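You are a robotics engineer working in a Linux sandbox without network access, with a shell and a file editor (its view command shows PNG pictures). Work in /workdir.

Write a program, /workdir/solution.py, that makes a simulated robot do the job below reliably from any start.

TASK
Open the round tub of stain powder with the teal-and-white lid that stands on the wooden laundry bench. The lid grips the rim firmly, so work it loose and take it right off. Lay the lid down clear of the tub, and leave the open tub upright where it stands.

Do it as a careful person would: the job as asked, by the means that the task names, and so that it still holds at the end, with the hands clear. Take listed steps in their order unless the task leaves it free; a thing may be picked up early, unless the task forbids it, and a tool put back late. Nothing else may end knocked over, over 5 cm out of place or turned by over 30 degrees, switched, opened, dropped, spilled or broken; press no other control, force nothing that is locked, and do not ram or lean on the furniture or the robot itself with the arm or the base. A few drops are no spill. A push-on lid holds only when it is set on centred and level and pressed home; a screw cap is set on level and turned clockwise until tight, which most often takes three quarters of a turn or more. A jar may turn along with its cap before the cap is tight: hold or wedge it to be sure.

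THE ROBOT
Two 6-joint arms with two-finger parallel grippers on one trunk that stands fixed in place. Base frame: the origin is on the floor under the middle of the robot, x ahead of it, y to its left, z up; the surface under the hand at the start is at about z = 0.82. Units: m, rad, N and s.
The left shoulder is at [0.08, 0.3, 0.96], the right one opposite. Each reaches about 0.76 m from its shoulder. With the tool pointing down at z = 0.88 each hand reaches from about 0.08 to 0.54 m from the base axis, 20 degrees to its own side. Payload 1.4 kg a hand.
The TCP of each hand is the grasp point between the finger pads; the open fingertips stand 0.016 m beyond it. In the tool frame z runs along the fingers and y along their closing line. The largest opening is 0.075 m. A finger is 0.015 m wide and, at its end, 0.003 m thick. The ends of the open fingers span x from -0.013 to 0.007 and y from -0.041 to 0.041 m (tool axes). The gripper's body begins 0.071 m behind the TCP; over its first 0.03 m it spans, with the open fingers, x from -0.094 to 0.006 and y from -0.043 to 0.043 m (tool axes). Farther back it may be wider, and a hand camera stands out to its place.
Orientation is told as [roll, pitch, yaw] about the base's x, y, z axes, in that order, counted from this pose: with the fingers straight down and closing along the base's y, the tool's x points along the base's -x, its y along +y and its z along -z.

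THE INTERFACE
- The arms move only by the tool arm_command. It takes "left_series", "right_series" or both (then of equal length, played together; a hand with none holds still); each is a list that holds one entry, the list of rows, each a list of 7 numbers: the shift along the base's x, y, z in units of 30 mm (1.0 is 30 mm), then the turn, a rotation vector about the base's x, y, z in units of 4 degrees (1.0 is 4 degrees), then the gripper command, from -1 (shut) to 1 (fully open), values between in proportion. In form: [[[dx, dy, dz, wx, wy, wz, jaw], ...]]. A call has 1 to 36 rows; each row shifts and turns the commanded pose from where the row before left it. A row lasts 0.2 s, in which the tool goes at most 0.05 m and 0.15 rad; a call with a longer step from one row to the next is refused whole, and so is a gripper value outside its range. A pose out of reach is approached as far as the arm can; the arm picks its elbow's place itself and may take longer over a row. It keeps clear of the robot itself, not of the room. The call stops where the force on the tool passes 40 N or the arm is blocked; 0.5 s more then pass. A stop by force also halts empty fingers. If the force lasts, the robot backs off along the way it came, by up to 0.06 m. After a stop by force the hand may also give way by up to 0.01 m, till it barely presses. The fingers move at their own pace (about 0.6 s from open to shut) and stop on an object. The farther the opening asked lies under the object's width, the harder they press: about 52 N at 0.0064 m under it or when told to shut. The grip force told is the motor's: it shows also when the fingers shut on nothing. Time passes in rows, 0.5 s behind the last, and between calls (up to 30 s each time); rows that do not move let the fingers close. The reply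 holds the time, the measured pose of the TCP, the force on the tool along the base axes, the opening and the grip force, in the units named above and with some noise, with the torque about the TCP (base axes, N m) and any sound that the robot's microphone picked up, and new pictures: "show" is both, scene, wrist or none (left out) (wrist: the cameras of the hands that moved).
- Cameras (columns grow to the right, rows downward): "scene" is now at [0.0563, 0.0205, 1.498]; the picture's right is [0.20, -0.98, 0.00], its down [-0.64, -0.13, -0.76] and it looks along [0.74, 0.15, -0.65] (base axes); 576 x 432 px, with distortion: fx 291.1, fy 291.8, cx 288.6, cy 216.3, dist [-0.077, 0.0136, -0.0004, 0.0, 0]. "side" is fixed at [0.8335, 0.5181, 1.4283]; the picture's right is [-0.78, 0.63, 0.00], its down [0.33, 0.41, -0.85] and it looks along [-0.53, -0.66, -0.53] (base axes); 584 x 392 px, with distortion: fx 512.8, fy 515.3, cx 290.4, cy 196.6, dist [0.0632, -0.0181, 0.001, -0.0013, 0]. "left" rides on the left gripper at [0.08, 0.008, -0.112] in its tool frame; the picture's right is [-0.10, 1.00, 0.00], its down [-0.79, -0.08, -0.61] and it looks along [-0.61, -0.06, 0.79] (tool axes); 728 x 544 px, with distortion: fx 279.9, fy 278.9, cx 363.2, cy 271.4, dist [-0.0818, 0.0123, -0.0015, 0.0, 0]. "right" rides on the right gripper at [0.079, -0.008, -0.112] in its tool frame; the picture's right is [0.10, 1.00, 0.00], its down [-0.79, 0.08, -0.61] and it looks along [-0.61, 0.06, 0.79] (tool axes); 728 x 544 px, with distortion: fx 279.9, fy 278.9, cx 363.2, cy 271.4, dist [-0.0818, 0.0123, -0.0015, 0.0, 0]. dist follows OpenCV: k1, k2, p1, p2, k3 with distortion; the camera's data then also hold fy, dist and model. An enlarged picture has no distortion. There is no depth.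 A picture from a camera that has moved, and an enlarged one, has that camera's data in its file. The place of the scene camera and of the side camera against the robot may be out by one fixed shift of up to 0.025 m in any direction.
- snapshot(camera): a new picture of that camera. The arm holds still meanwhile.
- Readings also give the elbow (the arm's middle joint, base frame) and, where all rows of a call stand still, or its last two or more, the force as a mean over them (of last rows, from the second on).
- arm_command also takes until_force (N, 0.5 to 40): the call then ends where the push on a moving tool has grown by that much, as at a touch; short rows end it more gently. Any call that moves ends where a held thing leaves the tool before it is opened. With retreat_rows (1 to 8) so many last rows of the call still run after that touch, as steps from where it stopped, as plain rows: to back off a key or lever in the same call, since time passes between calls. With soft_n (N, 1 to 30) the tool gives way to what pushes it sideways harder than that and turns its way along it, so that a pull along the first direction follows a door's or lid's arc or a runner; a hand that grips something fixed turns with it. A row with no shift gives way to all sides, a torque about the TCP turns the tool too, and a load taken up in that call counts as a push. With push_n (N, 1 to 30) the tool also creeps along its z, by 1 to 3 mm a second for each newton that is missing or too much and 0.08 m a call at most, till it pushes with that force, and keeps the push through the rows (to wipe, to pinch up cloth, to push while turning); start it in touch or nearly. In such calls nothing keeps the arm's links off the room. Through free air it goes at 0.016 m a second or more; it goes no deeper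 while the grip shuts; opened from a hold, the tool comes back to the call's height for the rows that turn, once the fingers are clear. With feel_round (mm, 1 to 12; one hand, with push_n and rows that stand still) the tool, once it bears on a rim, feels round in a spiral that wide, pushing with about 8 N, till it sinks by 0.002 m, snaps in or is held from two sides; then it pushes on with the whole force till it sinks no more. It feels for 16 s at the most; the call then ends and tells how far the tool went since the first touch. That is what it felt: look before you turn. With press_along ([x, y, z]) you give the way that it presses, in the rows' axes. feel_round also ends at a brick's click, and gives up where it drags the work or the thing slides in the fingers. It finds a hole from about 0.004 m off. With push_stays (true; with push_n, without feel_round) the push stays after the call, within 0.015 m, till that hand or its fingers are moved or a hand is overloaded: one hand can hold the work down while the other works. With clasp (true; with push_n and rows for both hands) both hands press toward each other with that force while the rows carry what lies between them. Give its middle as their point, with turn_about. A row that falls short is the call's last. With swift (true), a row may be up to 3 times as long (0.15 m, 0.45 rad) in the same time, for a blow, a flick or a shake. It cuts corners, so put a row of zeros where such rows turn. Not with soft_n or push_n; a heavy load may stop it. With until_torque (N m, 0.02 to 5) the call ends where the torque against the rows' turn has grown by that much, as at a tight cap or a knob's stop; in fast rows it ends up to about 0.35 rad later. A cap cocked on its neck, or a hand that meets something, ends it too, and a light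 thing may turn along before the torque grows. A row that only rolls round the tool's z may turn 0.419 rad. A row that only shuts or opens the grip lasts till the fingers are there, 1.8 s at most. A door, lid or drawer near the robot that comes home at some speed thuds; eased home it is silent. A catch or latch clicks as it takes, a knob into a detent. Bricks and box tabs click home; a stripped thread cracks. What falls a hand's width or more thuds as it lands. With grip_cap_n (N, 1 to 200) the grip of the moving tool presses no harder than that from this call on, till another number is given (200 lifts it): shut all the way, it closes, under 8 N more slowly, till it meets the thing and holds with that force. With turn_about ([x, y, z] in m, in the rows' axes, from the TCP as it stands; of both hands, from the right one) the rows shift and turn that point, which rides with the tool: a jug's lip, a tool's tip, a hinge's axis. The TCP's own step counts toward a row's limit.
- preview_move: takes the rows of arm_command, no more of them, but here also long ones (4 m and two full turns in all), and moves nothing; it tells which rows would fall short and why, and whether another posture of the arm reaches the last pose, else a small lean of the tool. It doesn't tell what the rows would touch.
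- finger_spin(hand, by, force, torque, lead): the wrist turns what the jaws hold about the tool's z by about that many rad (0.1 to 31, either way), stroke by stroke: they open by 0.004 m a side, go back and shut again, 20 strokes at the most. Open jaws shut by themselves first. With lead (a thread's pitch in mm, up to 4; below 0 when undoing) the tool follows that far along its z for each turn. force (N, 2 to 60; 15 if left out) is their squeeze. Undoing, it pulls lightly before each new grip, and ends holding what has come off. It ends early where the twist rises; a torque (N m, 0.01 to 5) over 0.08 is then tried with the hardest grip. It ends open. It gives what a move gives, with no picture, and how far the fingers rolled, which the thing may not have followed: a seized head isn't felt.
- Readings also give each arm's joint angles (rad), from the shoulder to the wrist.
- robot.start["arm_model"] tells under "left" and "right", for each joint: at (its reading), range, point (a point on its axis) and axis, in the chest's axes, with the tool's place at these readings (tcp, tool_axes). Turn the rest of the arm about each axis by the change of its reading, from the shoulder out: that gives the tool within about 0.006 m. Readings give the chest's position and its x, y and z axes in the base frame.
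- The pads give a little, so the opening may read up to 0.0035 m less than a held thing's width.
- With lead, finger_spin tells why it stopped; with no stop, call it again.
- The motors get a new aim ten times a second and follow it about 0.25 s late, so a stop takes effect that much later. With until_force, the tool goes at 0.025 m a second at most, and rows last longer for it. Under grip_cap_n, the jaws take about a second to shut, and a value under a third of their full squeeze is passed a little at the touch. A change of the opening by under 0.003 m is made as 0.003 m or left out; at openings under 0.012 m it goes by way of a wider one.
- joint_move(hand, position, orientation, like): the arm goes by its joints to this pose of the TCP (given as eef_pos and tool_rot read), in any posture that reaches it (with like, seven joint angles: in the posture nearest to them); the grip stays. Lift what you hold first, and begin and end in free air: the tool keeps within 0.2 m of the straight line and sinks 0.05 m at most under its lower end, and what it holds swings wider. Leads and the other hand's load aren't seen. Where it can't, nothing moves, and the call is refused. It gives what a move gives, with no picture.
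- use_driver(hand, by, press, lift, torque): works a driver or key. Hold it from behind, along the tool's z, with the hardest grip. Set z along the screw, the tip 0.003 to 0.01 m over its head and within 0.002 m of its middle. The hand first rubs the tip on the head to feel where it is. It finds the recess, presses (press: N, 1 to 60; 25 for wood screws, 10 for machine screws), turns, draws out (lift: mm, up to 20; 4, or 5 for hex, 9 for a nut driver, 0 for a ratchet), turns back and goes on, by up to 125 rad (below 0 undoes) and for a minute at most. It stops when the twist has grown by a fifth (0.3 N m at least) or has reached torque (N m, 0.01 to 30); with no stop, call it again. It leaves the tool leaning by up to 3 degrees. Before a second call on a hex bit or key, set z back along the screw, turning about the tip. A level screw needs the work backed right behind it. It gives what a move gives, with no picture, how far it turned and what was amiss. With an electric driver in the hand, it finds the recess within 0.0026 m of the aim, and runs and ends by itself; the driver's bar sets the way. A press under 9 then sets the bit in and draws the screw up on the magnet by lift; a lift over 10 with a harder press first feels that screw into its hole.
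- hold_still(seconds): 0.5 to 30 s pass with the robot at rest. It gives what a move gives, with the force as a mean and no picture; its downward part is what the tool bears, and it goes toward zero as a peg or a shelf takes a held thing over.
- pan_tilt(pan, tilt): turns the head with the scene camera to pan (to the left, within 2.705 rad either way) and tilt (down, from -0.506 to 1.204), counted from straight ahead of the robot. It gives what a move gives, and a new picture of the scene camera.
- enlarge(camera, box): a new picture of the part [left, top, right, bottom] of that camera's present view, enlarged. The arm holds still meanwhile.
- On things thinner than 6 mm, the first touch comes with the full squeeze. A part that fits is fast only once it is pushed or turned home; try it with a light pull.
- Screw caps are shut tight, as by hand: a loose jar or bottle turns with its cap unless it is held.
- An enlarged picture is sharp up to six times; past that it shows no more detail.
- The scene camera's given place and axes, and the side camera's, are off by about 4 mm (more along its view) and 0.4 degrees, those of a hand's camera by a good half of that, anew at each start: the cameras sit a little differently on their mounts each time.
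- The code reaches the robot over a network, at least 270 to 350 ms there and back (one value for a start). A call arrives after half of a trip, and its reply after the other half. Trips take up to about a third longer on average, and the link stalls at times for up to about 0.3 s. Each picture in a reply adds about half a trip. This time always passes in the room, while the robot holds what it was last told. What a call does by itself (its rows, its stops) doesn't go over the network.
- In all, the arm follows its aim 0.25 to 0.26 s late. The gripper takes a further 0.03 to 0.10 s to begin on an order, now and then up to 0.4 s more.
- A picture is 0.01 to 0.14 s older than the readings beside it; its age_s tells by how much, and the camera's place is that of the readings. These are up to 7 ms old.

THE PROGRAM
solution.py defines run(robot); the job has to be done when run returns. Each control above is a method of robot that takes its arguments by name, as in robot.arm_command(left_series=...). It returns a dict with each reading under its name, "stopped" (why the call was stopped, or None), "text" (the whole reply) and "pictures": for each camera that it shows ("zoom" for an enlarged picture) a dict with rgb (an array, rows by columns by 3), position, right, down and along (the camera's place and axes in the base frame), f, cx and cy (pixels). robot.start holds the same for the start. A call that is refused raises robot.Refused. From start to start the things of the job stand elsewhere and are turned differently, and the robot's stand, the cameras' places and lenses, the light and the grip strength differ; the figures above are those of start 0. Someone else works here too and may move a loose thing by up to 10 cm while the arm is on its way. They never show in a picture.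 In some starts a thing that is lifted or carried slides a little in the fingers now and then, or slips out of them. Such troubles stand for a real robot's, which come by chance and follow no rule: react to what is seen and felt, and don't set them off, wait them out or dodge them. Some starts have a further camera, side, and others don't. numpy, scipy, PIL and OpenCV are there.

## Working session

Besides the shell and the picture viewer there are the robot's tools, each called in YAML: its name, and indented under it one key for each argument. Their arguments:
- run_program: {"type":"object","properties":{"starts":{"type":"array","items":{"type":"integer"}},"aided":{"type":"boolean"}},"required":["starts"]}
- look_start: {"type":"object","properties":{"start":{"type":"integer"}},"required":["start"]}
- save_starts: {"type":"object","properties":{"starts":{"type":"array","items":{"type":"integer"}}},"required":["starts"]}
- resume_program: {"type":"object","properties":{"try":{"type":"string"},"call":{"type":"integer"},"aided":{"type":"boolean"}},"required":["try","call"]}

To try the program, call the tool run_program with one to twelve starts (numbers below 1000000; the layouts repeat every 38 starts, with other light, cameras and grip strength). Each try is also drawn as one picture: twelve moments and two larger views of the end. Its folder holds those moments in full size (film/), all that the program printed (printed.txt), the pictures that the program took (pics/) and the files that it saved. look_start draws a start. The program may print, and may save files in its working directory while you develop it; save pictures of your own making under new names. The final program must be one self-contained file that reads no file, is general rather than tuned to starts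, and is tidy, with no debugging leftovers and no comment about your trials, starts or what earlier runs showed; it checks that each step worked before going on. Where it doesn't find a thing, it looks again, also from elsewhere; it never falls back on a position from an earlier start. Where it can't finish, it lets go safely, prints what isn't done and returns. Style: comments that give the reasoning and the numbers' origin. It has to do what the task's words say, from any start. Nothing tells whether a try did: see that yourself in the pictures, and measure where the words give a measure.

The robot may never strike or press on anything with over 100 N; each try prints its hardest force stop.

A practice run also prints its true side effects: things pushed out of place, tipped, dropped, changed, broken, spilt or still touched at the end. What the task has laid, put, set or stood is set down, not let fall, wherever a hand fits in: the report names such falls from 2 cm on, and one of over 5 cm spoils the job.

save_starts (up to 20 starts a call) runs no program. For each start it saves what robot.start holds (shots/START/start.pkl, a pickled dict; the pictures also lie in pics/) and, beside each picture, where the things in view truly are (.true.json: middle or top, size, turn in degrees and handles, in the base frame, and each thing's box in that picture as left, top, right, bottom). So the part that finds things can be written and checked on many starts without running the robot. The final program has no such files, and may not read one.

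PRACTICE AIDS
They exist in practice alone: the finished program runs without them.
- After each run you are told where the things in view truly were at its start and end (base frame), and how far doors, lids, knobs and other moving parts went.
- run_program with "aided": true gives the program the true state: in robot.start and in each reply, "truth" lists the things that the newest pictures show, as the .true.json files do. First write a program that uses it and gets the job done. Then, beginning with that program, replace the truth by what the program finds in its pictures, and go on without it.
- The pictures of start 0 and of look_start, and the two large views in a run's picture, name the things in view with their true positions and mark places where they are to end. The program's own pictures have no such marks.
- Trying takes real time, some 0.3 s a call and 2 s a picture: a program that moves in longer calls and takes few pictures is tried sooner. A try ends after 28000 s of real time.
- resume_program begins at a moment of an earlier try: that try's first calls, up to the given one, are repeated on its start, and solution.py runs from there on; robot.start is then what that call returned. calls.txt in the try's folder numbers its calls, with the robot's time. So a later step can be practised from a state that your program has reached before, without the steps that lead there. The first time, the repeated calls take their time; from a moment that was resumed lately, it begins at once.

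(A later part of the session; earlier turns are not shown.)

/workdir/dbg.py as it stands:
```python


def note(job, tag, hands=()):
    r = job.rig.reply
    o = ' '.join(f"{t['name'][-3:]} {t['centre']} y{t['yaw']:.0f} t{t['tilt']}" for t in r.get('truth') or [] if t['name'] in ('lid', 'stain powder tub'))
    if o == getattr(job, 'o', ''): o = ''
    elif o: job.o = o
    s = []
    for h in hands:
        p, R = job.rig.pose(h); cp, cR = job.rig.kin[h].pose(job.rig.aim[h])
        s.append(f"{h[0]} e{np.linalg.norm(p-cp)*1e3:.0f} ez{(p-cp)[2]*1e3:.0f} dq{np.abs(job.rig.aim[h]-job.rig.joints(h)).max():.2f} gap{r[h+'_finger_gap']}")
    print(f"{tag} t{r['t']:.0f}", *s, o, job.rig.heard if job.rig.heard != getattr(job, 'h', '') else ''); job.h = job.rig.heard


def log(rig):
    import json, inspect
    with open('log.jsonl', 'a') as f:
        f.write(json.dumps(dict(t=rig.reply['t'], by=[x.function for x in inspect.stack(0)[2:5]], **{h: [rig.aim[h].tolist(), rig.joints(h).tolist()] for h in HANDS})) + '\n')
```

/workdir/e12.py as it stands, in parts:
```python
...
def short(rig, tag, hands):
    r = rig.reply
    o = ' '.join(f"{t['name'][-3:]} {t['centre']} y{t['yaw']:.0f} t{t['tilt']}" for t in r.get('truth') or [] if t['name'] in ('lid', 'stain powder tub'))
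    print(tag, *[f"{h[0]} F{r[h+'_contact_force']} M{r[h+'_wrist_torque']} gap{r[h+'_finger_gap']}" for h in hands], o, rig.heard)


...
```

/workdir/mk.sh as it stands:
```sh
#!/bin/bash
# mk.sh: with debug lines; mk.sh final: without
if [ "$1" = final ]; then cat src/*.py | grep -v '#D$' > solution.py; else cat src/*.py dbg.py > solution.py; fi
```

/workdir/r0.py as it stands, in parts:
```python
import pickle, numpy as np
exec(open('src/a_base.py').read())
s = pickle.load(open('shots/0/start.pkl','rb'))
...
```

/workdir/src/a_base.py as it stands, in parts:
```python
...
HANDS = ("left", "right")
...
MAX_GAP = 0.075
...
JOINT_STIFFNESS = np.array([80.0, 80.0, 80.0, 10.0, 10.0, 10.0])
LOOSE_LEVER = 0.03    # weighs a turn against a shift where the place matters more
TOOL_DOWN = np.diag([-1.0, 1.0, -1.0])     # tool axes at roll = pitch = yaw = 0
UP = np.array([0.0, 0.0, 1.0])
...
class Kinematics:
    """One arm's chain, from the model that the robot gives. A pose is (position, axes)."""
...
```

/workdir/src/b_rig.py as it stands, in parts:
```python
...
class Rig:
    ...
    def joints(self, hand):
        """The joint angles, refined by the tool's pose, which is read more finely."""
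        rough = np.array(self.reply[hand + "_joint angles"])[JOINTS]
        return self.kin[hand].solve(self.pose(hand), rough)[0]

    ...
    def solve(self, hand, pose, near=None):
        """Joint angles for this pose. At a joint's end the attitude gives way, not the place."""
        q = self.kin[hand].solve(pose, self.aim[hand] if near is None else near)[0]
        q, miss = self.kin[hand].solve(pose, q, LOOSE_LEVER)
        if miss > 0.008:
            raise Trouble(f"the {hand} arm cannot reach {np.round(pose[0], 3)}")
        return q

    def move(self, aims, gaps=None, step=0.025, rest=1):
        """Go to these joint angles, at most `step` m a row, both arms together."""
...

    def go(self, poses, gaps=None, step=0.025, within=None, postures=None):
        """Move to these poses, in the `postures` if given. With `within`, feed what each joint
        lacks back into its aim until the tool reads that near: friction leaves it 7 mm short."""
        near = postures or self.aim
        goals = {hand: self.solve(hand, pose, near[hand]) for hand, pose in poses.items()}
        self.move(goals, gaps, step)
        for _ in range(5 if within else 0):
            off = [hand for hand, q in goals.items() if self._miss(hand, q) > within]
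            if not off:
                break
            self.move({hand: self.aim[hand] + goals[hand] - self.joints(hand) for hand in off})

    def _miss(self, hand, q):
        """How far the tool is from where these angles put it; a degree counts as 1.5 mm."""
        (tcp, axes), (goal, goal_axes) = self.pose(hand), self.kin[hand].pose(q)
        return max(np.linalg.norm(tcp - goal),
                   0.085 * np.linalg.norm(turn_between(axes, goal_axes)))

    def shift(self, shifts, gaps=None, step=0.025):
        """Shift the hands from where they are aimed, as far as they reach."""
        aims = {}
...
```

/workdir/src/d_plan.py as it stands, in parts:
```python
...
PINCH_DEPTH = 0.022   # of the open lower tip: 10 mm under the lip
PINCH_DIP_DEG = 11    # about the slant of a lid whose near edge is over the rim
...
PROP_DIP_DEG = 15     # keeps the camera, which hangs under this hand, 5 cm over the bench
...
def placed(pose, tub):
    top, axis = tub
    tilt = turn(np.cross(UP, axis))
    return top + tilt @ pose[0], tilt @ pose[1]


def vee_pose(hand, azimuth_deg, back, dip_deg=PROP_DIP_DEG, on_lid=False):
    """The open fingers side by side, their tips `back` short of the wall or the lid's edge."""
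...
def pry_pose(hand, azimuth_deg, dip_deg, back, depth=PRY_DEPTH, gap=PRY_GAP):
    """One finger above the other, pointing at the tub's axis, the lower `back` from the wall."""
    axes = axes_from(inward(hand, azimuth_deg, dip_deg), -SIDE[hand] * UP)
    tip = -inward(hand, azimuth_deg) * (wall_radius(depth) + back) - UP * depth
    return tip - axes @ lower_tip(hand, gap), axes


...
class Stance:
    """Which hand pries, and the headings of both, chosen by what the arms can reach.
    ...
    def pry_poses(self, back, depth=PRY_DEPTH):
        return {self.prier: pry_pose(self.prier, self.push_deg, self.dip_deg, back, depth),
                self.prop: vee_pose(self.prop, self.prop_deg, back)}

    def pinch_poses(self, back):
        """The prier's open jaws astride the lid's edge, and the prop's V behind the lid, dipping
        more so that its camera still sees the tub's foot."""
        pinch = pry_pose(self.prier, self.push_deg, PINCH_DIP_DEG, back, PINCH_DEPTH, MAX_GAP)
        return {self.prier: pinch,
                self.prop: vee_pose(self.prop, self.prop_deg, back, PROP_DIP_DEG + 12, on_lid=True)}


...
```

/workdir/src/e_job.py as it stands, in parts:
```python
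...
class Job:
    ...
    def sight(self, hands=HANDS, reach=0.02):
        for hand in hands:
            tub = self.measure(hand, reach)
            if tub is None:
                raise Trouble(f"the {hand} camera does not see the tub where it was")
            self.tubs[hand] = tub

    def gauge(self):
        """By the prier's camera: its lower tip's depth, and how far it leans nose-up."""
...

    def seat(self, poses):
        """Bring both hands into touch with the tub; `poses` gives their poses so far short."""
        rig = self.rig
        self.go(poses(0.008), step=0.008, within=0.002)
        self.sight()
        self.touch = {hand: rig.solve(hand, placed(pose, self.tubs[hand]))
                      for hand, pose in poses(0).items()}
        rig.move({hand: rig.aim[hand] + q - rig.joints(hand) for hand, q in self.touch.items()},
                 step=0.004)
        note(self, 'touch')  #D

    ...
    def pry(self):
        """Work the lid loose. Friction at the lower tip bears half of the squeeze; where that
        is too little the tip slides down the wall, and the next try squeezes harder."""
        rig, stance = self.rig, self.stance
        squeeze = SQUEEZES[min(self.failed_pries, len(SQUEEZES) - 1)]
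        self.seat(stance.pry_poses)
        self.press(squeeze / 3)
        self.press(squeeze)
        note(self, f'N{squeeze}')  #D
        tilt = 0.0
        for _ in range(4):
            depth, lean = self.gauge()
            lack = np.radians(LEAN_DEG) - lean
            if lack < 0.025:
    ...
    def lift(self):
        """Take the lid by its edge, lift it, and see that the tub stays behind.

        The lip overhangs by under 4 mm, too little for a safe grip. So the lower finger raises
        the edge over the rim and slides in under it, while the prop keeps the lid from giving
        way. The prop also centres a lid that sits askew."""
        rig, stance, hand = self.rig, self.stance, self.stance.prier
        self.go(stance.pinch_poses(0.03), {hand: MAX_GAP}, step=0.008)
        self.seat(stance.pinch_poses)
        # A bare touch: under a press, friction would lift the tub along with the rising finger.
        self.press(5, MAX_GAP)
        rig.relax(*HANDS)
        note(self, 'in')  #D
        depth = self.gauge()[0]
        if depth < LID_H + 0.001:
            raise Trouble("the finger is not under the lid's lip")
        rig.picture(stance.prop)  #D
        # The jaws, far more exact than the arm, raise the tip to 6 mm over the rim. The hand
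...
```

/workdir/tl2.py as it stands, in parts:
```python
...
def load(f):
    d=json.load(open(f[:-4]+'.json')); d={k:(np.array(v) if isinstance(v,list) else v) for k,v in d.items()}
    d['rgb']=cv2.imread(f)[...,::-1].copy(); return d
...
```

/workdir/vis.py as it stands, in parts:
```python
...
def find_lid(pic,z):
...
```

View /workdir/runs/028_start44/film.png

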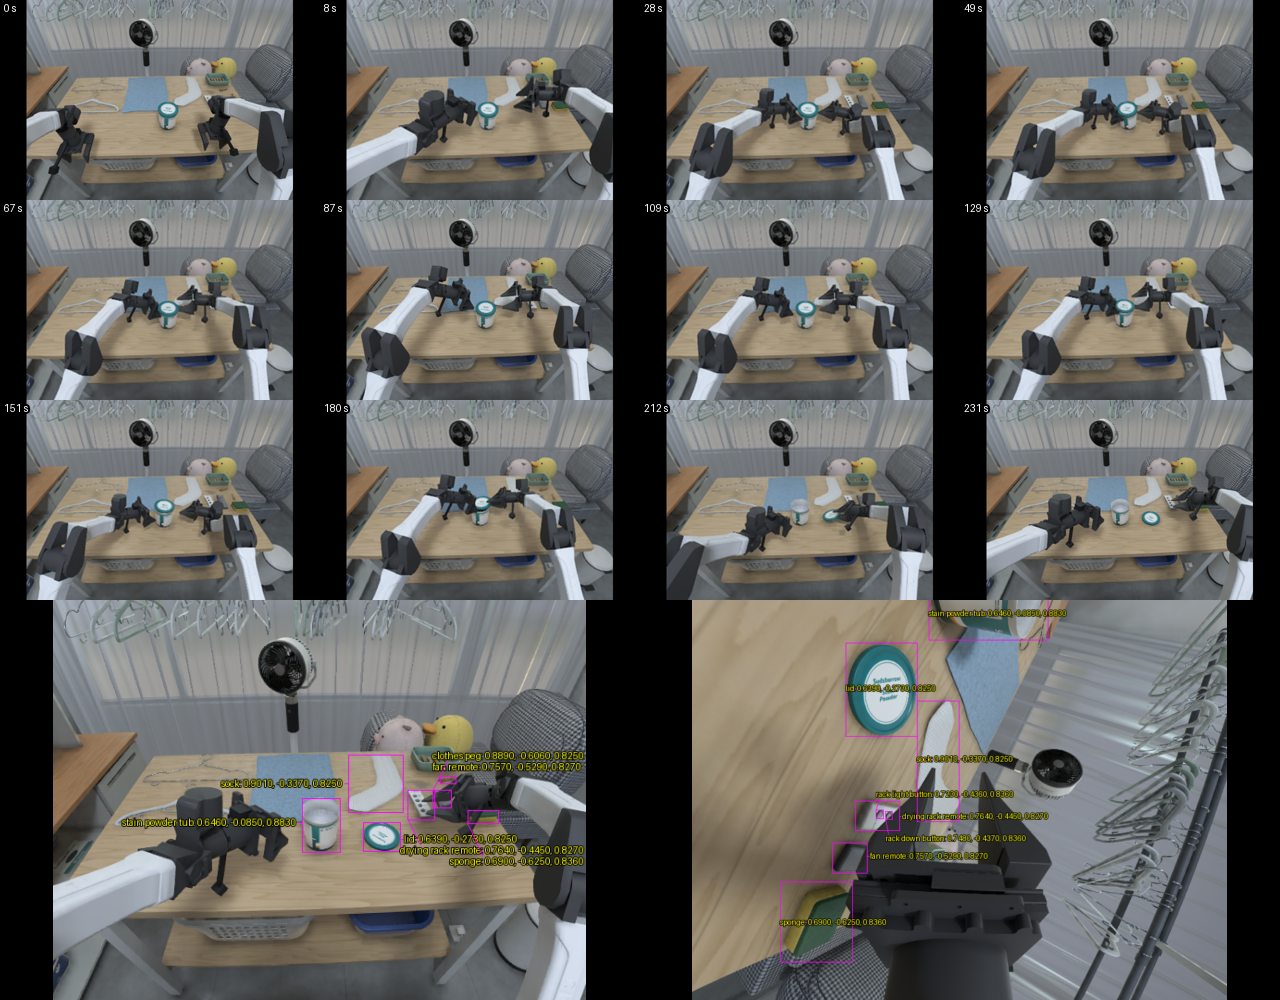

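```bash
cd /workdir && python3 - <<'E'
import re
def sub(f,a,b):
    t=open(f).read(); assert t.count(a)==1,(f,a,t.count(a)); open(f,'w').write(t.replace(a,b))
sub('src/d_plan.py','''        """The prier's open jaws astride the lid's edge, and the prop's V behind the lid, dipping
        more so that its camera still sees the tub's foot."""
        pinch = pry_pose(self.prier, self.push_deg, PINCH_DIP_DEG, back, PINCH_DEPTH, MAX_GAP)
        return {self.prier: pinch,
                self.prop: vee_pose(self.prop, self.prop_deg, back, PROP_DIP_DEG + 12, on_lid=True)}
''','''        """The prier's open jaws astride the lid's edge, and the prop's V behind the lid."""
        pinch = pry_pose(self.prier, self.push_deg, PINCH_DIP_DEG, back, PINCH_DEPTH, MAX_GAP)
        return {self.prier: pinch, self.prop: vee_pose(self.prop, self.prop_deg, back, on_lid=True)}
''')
sub('src/b_rig.py','''        self.move(goals, gaps, step)
        for _ in range(5 if within else 0):
            off = [hand for hand, q in goals.items() if self._miss(hand, q) > within]
            if not off:
                break
            self.move({hand: self.aim[hand] + goals[hand] - self.joints(hand) for hand in off})

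    def _miss(self, hand, q):''','''        self.move(goals, gaps, step)

    def nudge(self, goals, step=0.025):
        """Add to each joint's aim what it lacks of its goal: friction leaves it short."""
        self.move({hand: q + np.clip(self.aim[hand] - self.joints(hand), -FRICTION_LAG, FRICTION_LAG)
                   for hand, q in goals.items()}, step=step)

    def settle(self, goals):
        """Nudge until the tools read within 2 mm of where these joint angles put them."""
        for _ in range(5):
            off = {hand: q for hand, q in goals.items() if self.miss(hand, q) > 0.002}
            if off:
                self.nudge(off)

    def miss(self, hand, q):''')
sub('src/b_rig.py','''    def go(self, poses, gaps=None, step=0.025, within=None, postures=None):
        """Move to these poses, in the `postures` if given. With `within`, feed what each joint
        lacks back into its aim until the tool reads that near: friction leaves it 7 mm short."""''','''    def go(self, poses, gaps=None, step=0.025, postures=None):
        """Move to these poses, in the `postures` if given."""''')
sub('src/a_base.py','''LOOSE_LEVER =''','''FRICTION_LAG = 0.04   # the most by which a free joint was seen to stay behind its aim
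LOOSE_LEVER =''')
sub('src/e_job.py','''    def seat(self, poses):
        """Bring both hands into touch with the tub; `poses` gives their poses so far short."""
        rig = self.rig
        self.go(poses(0.008), step=0.008, within=0.002)
        self.sight()
        self.touch = {hand: rig.solve(hand, placed(pose, self.tubs[hand]))
                      for hand, pose in poses(0).items()}
        rig.move({hand: rig.aim[hand] + q - rig.joints(hand) for hand, q in self.touch.items()},
                 step=0.004)
''','''    def goals(self, poses):
        return {hand: self.rig.solve(hand, placed(pose, self.tubs[hand]))
                for hand, pose in poses.items()}

    def seat(self, poses, watchers):
        """Bring both hands into touch with the tub; `poses` gives their poses so far short.
        They line up 8 mm short, until the cameras of the `watchers` find them within 4 mm."""
        rig = self.rig
        goals = self.goals(poses(0.008))
        rig.move(goals, step=0.008)
        for _ in range(3):
            rig.settle(goals)
            self.sight(watchers)
            goals = self.goals(poses(0.008))
            print('   miss', {h[0]: round(rig.miss(h, q) * 1e3, 1) for h, q in goals.items()})  #D
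            watchers = [hand for hand in watchers if rig.miss(hand, goals[hand]) > 0.004]
            if not watchers:
                break
        self.touch = self.goals(poses(0))
        rig.nudge(self.touch, step=0.004)
''')
sub('src/e_job.py','self.seat(stance.pry_poses)','self.seat(stance.pry_poses, HANDS)')
sub('src/e_job.py','''        self.seat(stance.pinch_poses)
''','''        self.sight([hand], 0.025)
        self.seat(stance.pinch_poses, [hand])       # the raised prop cannot see the tub's foot
''')
sub('src/e_job.py','''            self.tubs[hand] = tub

    def gauge''','''            seen(self, hand, tub)  #D
            self.tubs[hand] = tub

    def gauge''')
open('dbg.py','a').write('''

def seen(job, hand, tub):
    import json, inspect
    r = job.rig.reply
    tr = [t['centre'] for t in r.get('truth') or [] if t['name'] == 'stain powder tub']
    with open('seen.jsonl', 'a') as f:
        f.write(json.dumps(dict(t=r['t'], hand=hand, by=[x.function for x in inspect.stack(0)[2:4]], top=tub[0].tolist(), axis=tub[1].tolist(), true=tr, tcp=job.rig.pose(hand)[0].tolist())) + '\\n')
''')
E
./mk.sh; cat > t12.py <<'E'
from tl2 import *
import json
for n in range(38):
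    st=pickle.load(open(f'shots/{n}/start.pkl','rb')); K={h:Kinematics(st,h) for h in HANDS}
    pic=st['pictures']['scene']; pic={k:(np.array(v) if isinstance(v,list) else v) for k,v in pic.items()}
    top=find_lid(pic)
    if top is None: print(n,'none'); continue
    tubs=dict.fromkeys(HANDS,(top,UP)); s=Stance(K,tubs)
    e=[]
    for poses in (s.pry_poses(0),s.pinch_poses(0)):
        for h,p in poses.items():
            q,m=K[h].solve(placed(p,tubs[h]),s.postures[h]); e.append(f'{q[2]:.2f}/{m*1e3:.0f}')
    print(n,top[:2].round(3),s.prier,s.push_deg,s.dip_deg,180-s.push_deg-s.prop_deg,*e)
E
time python3 t12.py; ls shots/0 shots/0/pics
```

```text
0 [0.546 0.07 ] right 85 -6 32 1.32/0 2.04/0 1.25/0 2.02/0
1 [0.526 0.038] right 85 -6 24 1.50/0 1.98/0 1.43/0 1.96/0
2 [0.548 0.002] left 80 -4 24 1.56/0 1.74/0 1.47/0 1.72/0
3 [ 0.572 -0.01 ] right 80 -6 24 1.37/0 1.60/0 1.29/0 1.58/0
4 [ 0.606 -0.13 ] right 70 -4 32 1.44/0 1.04/0 1.30/0 1.04/0
5 [0.462 0.092] right 95 -4 16 1.56/0 2.31/0 1.45/0 2.28/0
6 [ 0.608 -0.124] right 70 -4 32 1.43/0 1.05/0 1.30/0 1.04/0
7 [0.61 0.17] left 65 -4 40 1.51/0 0.92/0 1.39/0 0.93/0
8 [ 0.548 -0.08 ] left 90 -6 24 1.09/0 1.98/0 0.99/0 1.96/0
9 [ 0.478 -0.044] left 85 -4 24 1.80/0 2.21/0 1.72/0 2.19/0
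10 [0.572 0.164] left 65 -2 32 1.77/0 1.05/0 1.63/0 1.05/0
11 [0.55  0.148] right 90 -6 32 0.88/0 2.09/0 0.76/0 2.07/0
12 [ 0.44  -0.124] left 95 -4 24 1.62/0 2.53/0 1.54/0 2.49/0
13 [ 0.63  -0.076] right 70 -6 32 1.28/0 1.00/0 1.21/0 0.99/0
14 [ 0.582 -0.05 ] left 85 -6 24 1.05/0 1.69/0 0.95/0 1.67/0
15 [0.55  0.052] right 85 -6 24 1.32/0 1.86/0 1.24/0 1.84/0
16 [ 0.454 -0.02 ] left 85 -2 16 1.97/0 2.16/0 1.86/0 2.13/0
17 [ 0.496 -0.012] right 80 -2 24 1.88/0 2.00/0 1.78/0 1.98/0
18 [0.474 0.172] right 100 -6 24 1.05/0 2.43/0 0.94/0 2.40/0
19 [ 0.53 -0.15] left 90 -6 32 1.07/0 2.18/0 0.98/0 2.16/0
20 [ 0.592 -0.054] right 75 -6 24 1.40/0 1.27/0 1.32/0 1.25/0
21 [ 0.566 -0.144] left 85 -6 40 0.98/0 2.07/0 0.88/0 2.06/0
22 [0.62  0.008] left 75 -6 32 1.18/0 1.36/0 1.10/0 1.35/0
23 [0.55 0.09] right 90 -6 24 1.06/0 1.96/0 0.95/0 1.94/0
24 [0.568 0.046] right 85 -6 24 1.18/0 1.77/0 1.09/0 1.75/0
25 [0.532 0.078] right 90 -6 24 1.23/0 2.06/0 1.14/0 2.04/0
26 [ 0.56  -0.058] left 85 -6 24 1.23/0 1.81/0 1.15/0 1.79/0
27 [0.638 0.162] left 60 -6 48 1.46/0 0.76/0 1.40/0 0.77/0
28 [0.464 0.002] right 85 -2 16 1.93/0 2.10/0 1.81/0 2.08/0
29 [0.58  0.118] left 65 -4 32 1.75/0 1.15/0 1.67/0 1.14/0
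30 [ 0.484 -0.084] left 90 -4 24 1.58/0 2.27/0 1.49/0 2.25/0
31 [ 0.56 -0.02] left 80 -6 32 1.44/0 1.85/0 1.38/0 1.84/0
32 [ 0.498 -0.064] left 90 -4 24 1.53/0 2.21/0 1.42/0 2.19/0
33 [ 0.476 -0.16 ] left 100 -6 24 1.08/0 2.44/0 0.97/0 2.41/0
34 [ 0.522 -0.1  ] left 90 -6 24 1.27/0 2.10/0 1.19/0 2.07/0
35 [ 0.542 -0.086] left 90 -6 24 1.14/0 2.01/0 1.04/0 1.99/0
36 [0.47  0.088] right 95 -4 16 1.52/0 2.28/0 1.40/0 2.25/0
37 [ 0.606 -0.014] left 80 -6 32 1.09/0 1.59/0 0.99/0 1.58/0
shots/0:
pics
start.pkl

shots/0/pics:
000_left.json
000_left.png
000_left.true.json
000_right.json
000_right.png
000_right.true.json
000_scene.json
000_scene.png
000_scene.true.json
000_side.json
000_side.png
000_side.true.json
real	0m41.180s
user	0m40.604s
sys	0m0.793s
```

run_program:
  starts: [44,27,11,33]
  aided: true

```text
start 44: the program ran to its end; ended at 141 s after 99 calls; force stops 0; side effects: none; picture: runs/029_start44/film.png
truly, at the start (base frame, m): stain powder tub middle [0.61, -0.122, 0.883], turned 72.0 degrees; lid middle [0.61, -0.122, 0.944], turned 72.0 degrees; rack light button middle [0.723, -0.436, 0.836], slid to -0.0 (shut 0.0, open 0.002); rack down button middle [0.748, -0.437, 0.836], slid to -0.0 (shut 0.0, open 0.002); drying rack remote middle [0.764, -0.445, 0.827], turned -90.0 degrees; fan swing button middle [0.743, -0.519, 0.836], slid to -0.0 (shut 0.0, open 0.002); plastic hanger middle [0.861, 0.365, 0.823], turned -94.0 degrees; fan remote middle [0.757, -0.529, 0.827], turned -99.0 degrees; fan speed button middle [0.767, -0.523, 0.836], slid to -0.0 (shut 0.0, open 0.002); sponge middle [0.69, -0.625, 0.836]
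truly, at the end (base frame, m): stain powder tub middle [0.628, -0.107, 0.883], turned 67.0 degrees; lid middle [0.634, -0.268, 0.825], turned 44.0 degrees; rack light button middle [0.723, -0.436, 0.836], slid to -0.0 (shut 0.0, open 0.002); rack down button middle [0.748, -0.437, 0.836], slid to -0.0 (shut 0.0, open 0.002); drying rack remote middle [0.764, -0.445, 0.827], turned -90.0 degrees; fan remote middle [0.757, -0.529, 0.827], turned -99.0 degrees; sponge middle [0.69, -0.625, 0.836]; sock middle [0.901, -0.337, 0.825], its own corners (two of the hem, then the upper outer ends) [[0.768, -0.197, 0.829], [0.831, -0.394, 0.822], [1.075, -0.435, 0.823], [1.081, -0.355, 0.825]], the middle of its top edge [0.855, -0.313, 0.822], 100% lying open; clothes peg middle [0.889, -0.606, 0.825], turned -74.0 degrees; peg jaw middle [0.897, -0.608, 0.825], turned to -0.0 degrees (shut 0.0, open 16.0)
truly, parts that move: rack light button slides from 0 (shut) to 2 (open) mm: -0 at the start, -0 to -0 on the way, -0 at the end; rack down button slides from 0 (shut) to 2 (open) mm: -0 at the start, -0 to -0 on the way, -0 at the end; fan swing button slides from 0 (shut) to 2 (open) mm: -0 at the start, -0 to -0 on the way, -0 at the end; fan speed button slides from 0 (shut) to 2 (open) mm: -0 at the start, -0 to -0 on the way, -0 at the end; fan remote power button slides from 0 (shut) to 2 (open) mm: -0 at the start, -0 to -0 on the way, -0 at the end; rack stop button slides from 0 (shut) to 2 (open) mm: -0 at the start, -0 to -0 on the way, -0 at the end; rack up button slides from 0 (shut) to 2 (open) mm: -0 at the start, -0 to -0 on the way, -0 at the end; peg jaw turns from 0 (shut) to 16 (open) degrees: -0 at the start, -0 to -0 on the way, -0 at the end
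start t0 tub [0.61, -0.122, 0.883] y72 t0 lid [0.61, -0.122, 0.944] y72 t0 
high t8  
standoff t10  
[ 0.604 -0.114  0.949] right push 70 dip -6 skew 32 (array([ 0.  , -0.18,  0.  ]), 40, 30)
35mm t18  
   miss {'r': np.float64(3.9), 'l': np.float64(4.3)}
   miss {'r': np.float64(3.3), 'l': np.float64(1.4)}
touch t39 tub [0.611, -0.122, 0.883] y71 t0 lid [0.611, -0.122, 0.944] y71 t0 
N16 t43 tub [0.613, -0.122, 0.883] y70 t0 lid [0.613, -0.123, 0.944] y70 t0 
   depth 23.3 lean 5.8
opened0.012 tilt0 loose True t49 tub [0.614, -0.121, 0.883] y69 t0 lid [0.614, -0.122, 0.947] y69 t2 heard: pop
back t58 tub [0.614, -0.123, 0.883] y68 t0 lid [0.613, -0.123, 0.945] y69 t0 
   miss {'r': np.float64(6.9), 'l': np.float64(1.9)}
   miss {'r': np.float64(5.0), 'l': np.float64(1.8)}
   miss {'r': np.float64(4.5), 'l': np.float64(3.6)}
touch t82 tub [0.62, -0.11, 0.883] y65 t0 lid [0.62, -0.11, 0.946] y70 t2 
in t85 tub [0.624, -0.111, 0.883] y65 t0 lid [0.624, -0.111, 0.946] y70 t1 
   depth 21.6 lean -12.3
raised t88 r e6 ez-4 dq0.02 gap0.0197 tub [0.626, -0.109, 0.883] y66 t1 lid [0.626, -0.109, 0.948] y71 t3 
slid t90 r e14 ez-1 dq0.03 gap0.0197 tub [0.627, -0.108, 0.884] y66 t2 lid [0.628, -0.107, 0.949] y71 t5 
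pinch t96 r e2 ez1 dq0.01 gap0.0085 tub [0.628, -0.107, 0.883] y67 t0 lid [0.628, -0.105, 0.951] y71 t9 
lift t99 r e16 ez-15 dq0.03 gap0.0085 tub [0.628, -0.107, 0.883] y67 t0 lid [0.629, -0.106, 0.965] y71 t13 
   apart 0.035774645824976505
over t104 r e9 ez-8 dq0.02 gap0.0082 tub [0.628, -0.107, 0.883] y67 t0 lid [0.634, -0.263, 0.979] y44 t31 
-1 0 -1 -0 6 12 edge t117 r e21 ez20 dq0.03 gap0.0082 tub [0.628, -0.107, 0.883] y67 t0 lid [0.632, -0.269, 0.851] y43 t28 
open t120 r e1 ez1 dq0.00 gap0.0343 tub [0.628, -0.107, 0.883] y67 t0 lid [0.63, -0.271, 0.845] y43 t22 
-1 -0 -0 -1 0 2 10 down t131 r e19 ez19 dq0.03 gap0.0343 tub [0.628, -0.107, 0.883] y67 t0 lid [0.635, -0.269, 0.828] y45 t3 
out t134 r e9 ez4 dq0.02 gap0.034 tub [0.628, -0.107, 0.883] y67 t0 lid [0.634, -0.268, 0.825] y44 t0 
end t140  
[ 0.624 -0.26   0.83 ]
Done: the tub is open and its lid lies on the bench.

start 27: the program ran to its end; ended at 120 s after 78 calls; force stops 0; side effects: none; picture: runs/029_start27/film.png
truly, at the start (base frame, m): stain powder tub middle [0.631, 0.152, 0.883], turned 87.0 degrees; lid middle [0.631, 0.152, 0.944], turned 87.0 degrees; rack light button middle [0.73, -0.381, 0.836], slid to -0.0 (shut 0.0, open 0.002); rack down button middle [0.755, -0.38, 0.836], slid to -0.0 (shut 0.0, open 0.002); drying rack remote middle [0.771, -0.387, 0.827], turned -88.0 degrees; rack stop button middle [0.78, -0.379, 0.836], slid to -0.0 (shut 0.0, open 0.002); sponge middle [0.704, -0.57, 0.836]; fan remote middle [0.768, -0.472, 0.827], turned -97.0 degrees; plastic hanger middle [0.839, 0.426, 0.823], turned -92.0 degrees; fan speed button middle [0.778, -0.465, 0.836], slid to -0.0 (shut 0.0, open 0.002); rack up button middle [0.805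, -0.378, 0.836], slid to -0.0 (shut 0.0, open 0.002); fan remote power button middle [0.802, -0.468, 0.836], slid to -0.0 (shut 0.0, open 0.002)
truly, at the end (base frame, m): stain powder tub middle [0.639, 0.155, 0.883], turned 84.0 degrees; lid middle [0.638, 0.339, 0.825], turned 106.0 degrees; plastic hanger middle [0.839, 0.426, 0.823], turned -92.0 degrees; hand towel middle [0.918, 0.045, 0.823], its own corners [[0.714, 0.204, 0.824], [0.71, -0.097, 0.823], [1.113, -0.107, 0.824], [1.117, 0.195, 0.824]], 100% lying open
truly, parts that move: rack light button slides from 0 (shut) to 2 (open) mm: -0 at the start, -0 to -0 on the way, -0 at the end; rack down button slides from 0 (shut) to 2 (open) mm: -0 at the start, -0 to -0 on the way, -0 at the end; rack stop button slides from 0 (shut) to 2 (open) mm: -0 at the start, -0 to -0 on the way, -0 at the end; fan speed button slides from 0 (shut) to 2 (open) mm: -0 at the start, -0 to -0 on the way, -0 at the end; rack up button slides from 0 (shut) to 2 (open) mm: -0 at the start, -0 to -0 on the way, -0 at the end; fan remote power button slides from 0 (shut) to 2 (open) mm: -0 at the start, -0 to -0 on the way, -0 at the end
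start t0 tub [0.631, 0.152, 0.883] y87 t0 lid [0.631, 0.152, 0.944] y87 t0 
high t8  
standoff t11  
[0.638 0.162 0.949] left push 65 dip -6 skew 40 (array([0.  , 0.18, 0.  ]), 40, 30)
35mm t19  
   miss {'l': np.float64(1.0), 'r': np.float64(3.8)}
touch t28 tub [0.634, 0.153, 0.883] y87 t0 lid [0.634, 0.153, 0.944] y87 t0 
N16 t32 tub [0.634, 0.153, 0.883] y86 t0 lid [0.634, 0.153, 0.944] y86 t0 
   depth 21.8 lean 6.6
opened0.004 tilt0 loose True t35 tub [0.634, 0.153, 0.883] y86 t1 lid [0.634, 0.152, 0.946] y86 t1 heard: pop
back t44 tub [0.634, 0.153, 0.883] y86 t0 lid [0.634, 0.153, 0.945] y86 t0 
   miss {'l': np.float64(2.1), 'r': np.float64(1.9)}
touch t58 tub [0.636, 0.155, 0.883] y86 t0 lid [0.637, 0.155, 0.946] y83 t0 
in t62 tub [0.638, 0.155, 0.883] y86 t0 lid [0.638, 0.156, 0.946] y83 t1 
   depth 21.8 lean -11.0
raised t65 l e3 ez-3 dq0.01 gap0.019 tub [0.639, 0.154, 0.883] y85 t0 lid [0.639, 0.154, 0.952] y83 t9 
slid t67 l e3 ez1 dq0.01 gap0.019 tub [0.639, 0.154, 0.883] y85 t0 lid [0.639, 0.153, 0.955] y83 t13 
pinch t73 l e0 ez-0 dq0.00 gap0.0087 tub [0.639, 0.155, 0.883] y85 t0 lid [0.64, 0.152, 0.957] y82 t16 
lift t76 l e12 ez-12 dq0.02 gap0.0087 tub [0.639, 0.155, 0.883] y84 t0 lid [0.641, 0.153, 0.979] y82 t16 
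   apart 0.043708162913243476
over t81 l e6 ez6 dq0.01 gap0.0087 tub [0.639, 0.155, 0.883] y84 t0 lid [0.634, 0.337, 1.002] y102 t34 
-3 -1 -1 -1 1 8 edge t94 l e18 ez18 dq0.03 gap0.0087 tub [0.639, 0.155, 0.883] y84 t0 lid [0.638, 0.339, 0.854] y103 t33 
open t98 l e1 ez1 dq0.01 gap0.0338 tub [0.639, 0.155, 0.883] y84 t0 lid [0.637, 0.341, 0.849] y105 t26 
-1 -1 -2 -4 -2 0 8 down t109 l e17 ez17 dq0.03 gap0.0334 tub [0.639, 0.155, 0.883] y84 t0 lid [0.64, 0.339, 0.83] y105 t6 
out t113 l e7 ez3 dq0.02 gap0.0334 tub [0.639, 0.155, 0.883] y84 t0 lid [0.638, 0.339, 0.825] y106 t0 
end t119  
[0.642 0.35  0.83 ]
Done: the tub is open and its lid lies on the bench.

start 11: the program ran to its end; ended at 125 s after 86 calls; force stops 0; side effects: none; picture: runs/029_start11/film.png
truly, at the start (base frame, m): stain powder tub middle [0.549, 0.14, 0.883], turned -160.0 degrees; lid middle [0.549, 0.14, 0.944], turned -160.0 degrees; rack light button middle [0.69, -0.395, 0.836], slid to -0.0 (shut 0.0, open 0.002); rack down button middle [0.714, -0.393, 0.836], slid to -0.0 (shut 0.0, open 0.002); plastic hanger middle [0.752, 0.416, 0.823], turned -89.0 degrees; drying rack remote middle [0.731, -0.399, 0.827], turned -85.0 degrees; rack stop button middle [0.739, -0.39, 0.836], slid to -0.0 (shut 0.0, open 0.002); fan swing button middle [0.717, -0.475, 0.836], slid to -0.0 (shut 0.0, open 0.002); rack up button middle [0.764, -0.388, 0.836], slid to -0.0 (shut 0.0, open 0.002); fan remote middle [0.733, -0.484, 0.827], turned -94.0 degrees; fan speed button middle [0.742, -0.477, 0.836], slid to -0.0 (shut 0.0, open 0.002); sponge middle [0.675, -0.585, 0.836]; fan remote power button middle [0.767, -0.478, 0.836], slid to -0.0 (shut 0.0, open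 0.002)
truly, at the end (base frame, m): stain powder tub middle [0.552, 0.14, 0.883], turned -158.0 degrees; lid middle [0.549, -0.043, 0.825], turned 158.0 degrees; plastic hanger middle [0.752, 0.416, 0.823], turned -89.0 degrees; rack light button middle [0.69, -0.395, 0.836], slid to -0.0 (shut 0.0, open 0.002); rack down button middle [0.714, -0.393, 0.836], slid to -0.0 (shut 0.0, open 0.002); rack stop button middle [0.739, -0.39, 0.836], slid to -0.0 (shut 0.0, open 0.002); drying rack remote middle [0.731, -0.399, 0.827], turned -85.0 degrees; rack up button middle [0.764, -0.388, 0.836], slid to -0.0 (shut 0.0, open 0.002); fan swing button middle [0.717, -0.475, 0.836], slid to -0.0 (shut 0.0, open 0.002)
truly, parts that move: rack light button slides from 0 (shut) to 2 (open) mm: -0 at the start, -0 to -0 on the way, -0 at the end; rack down button slides from 0 (shut) to 2 (open) mm: -0 at the start, -0 to -0 on the way, -0 at the end; rack stop button slides from 0 (shut) to 2 (open) mm: -0 at the start, -0 to -0 on the way, -0 at the end; fan swing button slides from 0 (shut) to 2 (open) mm: -0 at the start, -0 to -0 on the way, -0 at the end; rack up button slides from 0 (shut) to 2 (open) mm: -0 at the start, -0 to -0 on the way, -0 at the end; fan speed button slides from 0 (shut) to 2 (open) mm: -0 at the start, -0 to -0 on the way, -0 at the end; fan remote power button slides from 0 (shut) to 2 (open) mm: -0 at the start, -0 to -0 on the way, -0 at the end
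start t0 tub [0.549, 0.14, 0.883] y-160 t0 lid [0.549, 0.14, 0.944] y-160 t0 
high t8  
standoff t10  
[0.55  0.148 0.949] right push 85 dip -6 skew 40 (array([ 0.  , -0.18,  0.  ]), 40, 30)
35mm t18  
   miss {'r': np.float64(4.3), 'l': np.float64(1.2)}
   miss {'r': np.float64(0.7), 'l': np.float64(1.2)}
touch t32 tub [0.55, 0.14, 0.883] y-160 t0 lid [0.55, 0.14, 0.944] y-160 t0 
N16 t36  
   depth 19.7 lean 6.0
opened0.004 tilt0 loose True t38 tub [0.55, 0.14, 0.883] y-160 t0 lid [0.551, 0.139, 0.946] y-160 t0 heard: pop
back t47 tub [0.55, 0.139, 0.883] y-160 t0 lid [0.551, 0.139, 0.945] y-160 t0 
   miss {'r': np.float64(4.0), 'l': np.float64(1.4)}
   miss {'r': np.float64(1.7), 'l': np.float64(1.4)}
touch t68 tub [0.55, 0.14, 0.883] y-160 t0 lid [0.551, 0.14, 0.945] y-160 t0 
in t72 tub [0.55, 0.14, 0.883] y-159 t0 lid [0.551, 0.139, 0.945] y-161 t0 
   depth 18.4 lean -11.0
raised t75 r e4 ez-2 dq0.02 gap0.0261 tub [0.552, 0.141, 0.883] y-158 t0 lid [0.552, 0.14, 0.95] y-159 t7 
slid t77 r e6 ez5 dq0.01 gap0.0261 tub [0.552, 0.141, 0.883] y-158 t0 lid [0.552, 0.141, 0.954] y-160 t12 
pinch t83 r e1 ez1 dq0.00 gap0.0086 tub [0.552, 0.141, 0.883] y-158 t0 lid [0.552, 0.143, 0.958] y-160 t16 
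lift t85 r e15 ez-15 dq0.02 gap0.0086 tub [0.552, 0.14, 0.883] y-158 t0 lid [0.552, 0.143, 0.975] y-160 t17 
   apart 0.04698707734460001
over t90 r e4 ez-2 dq0.02 gap0.009 tub [0.552, 0.14, 0.883] y-158 t0 lid [0.54, -0.048, 0.979] y151 t44 
0 0 3 7 edge t101 r e12 ez12 dq0.01 gap0.0086 tub [0.552, 0.14, 0.883] y-158 t0 lid [0.547, -0.043, 0.855] y153 t34 
open t104 r e1 ez0 dq0.00 gap0.0336 tub [0.552, 0.14, 0.883] y-158 t0 lid [0.545, -0.046, 0.85] y155 t28 
-0 -0 -0 -1 -1 3 10 down t115 r e16 ez15 dq0.02 gap0.0334 tub [0.552, 0.14, 0.883] y-158 t0 lid [0.55, -0.043, 0.831] y158 t7 
out t119 r e5 ez0 dq0.03 gap0.0336 tub [0.552, 0.14, 0.883] y-158 t0 lid [0.549, -0.043, 0.825] y158 t0 
end t125  
[ 0.546 -0.038  0.83 ]
Done: the tub is open and its lid lies on the bench.

start 33: the program ran to its end; ended at 116 s after 80 calls; force stops 0; side effects: none; picture: runs/029_start33/film.png
truly, at the start (base frame, m): stain powder tub middle [0.479, -0.157, 0.883], turned 33.0 degrees; lid middle [0.479, -0.157, 0.944], turned 33.0 degrees; drying rack remote middle [0.69, -0.502, 0.827], turned -91.0 degrees; plastic hanger middle [0.803, 0.306, 0.823], turned -95.0 degrees; rack up button middle [0.724, -0.494, 0.836], slid to -0.0 (shut 0.0, open 0.002); fan swing button middle [0.668, -0.576, 0.836], slid to -0.0 (shut 0.0, open 0.002); fan remote middle [0.682, -0.586, 0.827], turned -100.0 degrees; fan speed button middle [0.693, -0.58, 0.836], slid to -0.0 (shut 0.0, open 0.002); fan remote power button middle [0.717, -0.584, 0.836], slid to -0.0 (shut 0.0, open 0.002); sponge middle [0.613, -0.68, 0.836]
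truly, at the end (base frame, m): stain powder tub middle [0.482, -0.155, 0.883], turned 34.0 degrees; lid middle [0.476, 0.024, 0.825], turned 83.0 degrees; drying rack remote middle [0.69, -0.502, 0.827], turned -91.0 degrees; plastic hanger middle [0.803, 0.306, 0.823], turned -95.0 degrees
truly, parts that move: rack up button slides from 0 (shut) to 2 (open) mm: -0 at the start, -0 to -0 on the way, -0 at the end; fan swing button slides from 0 (shut) to 2 (open) mm: -0 at the start, -0 to -0 on the way, -0 at the end; fan speed button slides from 0 (shut) to 2 (open) mm: -0 at the start, -0 to -0 on the way, -0 at the end; fan remote power button slides from 0 (shut) to 2 (open) mm: -0 at the start, -0 to -0 on the way, -0 at the end
start t0 tub [0.479, -0.157, 0.883] y33 t0 lid [0.479, -0.157, 0.944] y33 t0 
high t8  
standoff t10  
[ 0.476 -0.16   0.949] left push 90 dip -6 skew 32 (array([0.  , 0.18, 0.  ]), 40, 30)
35mm t18  
   miss {'l': np.float64(4.3), 'r': np.float64(1.0)}
   miss {'l': np.float64(1.5), 'r': np.float64(1.1)}
touch t30 tub [0.48, -0.156, 0.883] y33 t0 lid [0.48, -0.156, 0.944] y33 t0 
N16 t33  
   depth 26.2 lean 5.9
opened0.012 tilt0 loose True t39 tub [0.48, -0.157, 0.883] y33 t0 lid [0.48, -0.157, 0.946] y33 t1 heard: pop
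back t47 tub [0.48, -0.157, 0.883] y33 t0 lid [0.48, -0.157, 0.945] y33 t0 
   miss {'l': np.float64(3.9), 'r': np.float64(1.1)}
touch t58 tub [0.48, -0.157, 0.883] y33 t0 lid [0.48, -0.156, 0.945] y35 t0 
in t61 tub [0.481, -0.157, 0.883] y33 t0 lid [0.481, -0.157, 0.946] y35 t0 
   depth 22.5 lean -11.4
raised t64 l e6 ez-5 dq0.01 gap0.0181 tub [0.481, -0.157, 0.883] y33 t0 lid [0.481, -0.157, 0.952] y34 t9 
slid t67 l e5 ez3 dq0.02 gap0.0181 tub [0.482, -0.156, 0.883] y33 t0 lid [0.481, -0.158, 0.957] y34 t15 
pinch t73 l e2 ez-2 dq0.01 gap0.0086 tub [0.482, -0.156, 0.883] y33 t0 lid [0.481, -0.159, 0.957] y34 t15 
lift t75 l e13 ez-13 dq0.02 gap0.0086 tub [0.482, -0.155, 0.883] y34 t0 lid [0.482, -0.158, 0.98] y35 t16 
   apart 0.04310495035396863
over t80 l e3 ez-3 dq0.02 gap0.0084 tub [0.482, -0.155, 0.883] y34 t0 lid [0.475, 0.022, 0.998] y78 t35 
-1 -0 -1 -1 2 7 edge t93 l e11 ez11 dq0.02 gap0.0084 tub [0.482, -0.155, 0.883] y34 t0 lid [0.475, 0.023, 0.853] y80 t32 
open t97 l e1 ez0 dq0.00 gap0.0335 tub [0.482, -0.155, 0.883] y34 t0 lid [0.473, 0.025, 0.848] y81 t26 
1 -1 -2 -2 -1 7 down t106 l e11 ez10 dq0.02 gap0.0335 tub [0.482, -0.155, 0.883] y34 t0 lid [0.476, 0.024, 0.831] y82 t6 
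out t110 l e3 ez-2 dq0.01 gap0.0335 tub [0.482, -0.155, 0.883] y34 t0 lid [0.476, 0.024, 0.825] y83 t0 
end t116  
[0.47  0.024 0.83 ]
Done: the tub is open and its lid lies on the bench.
```

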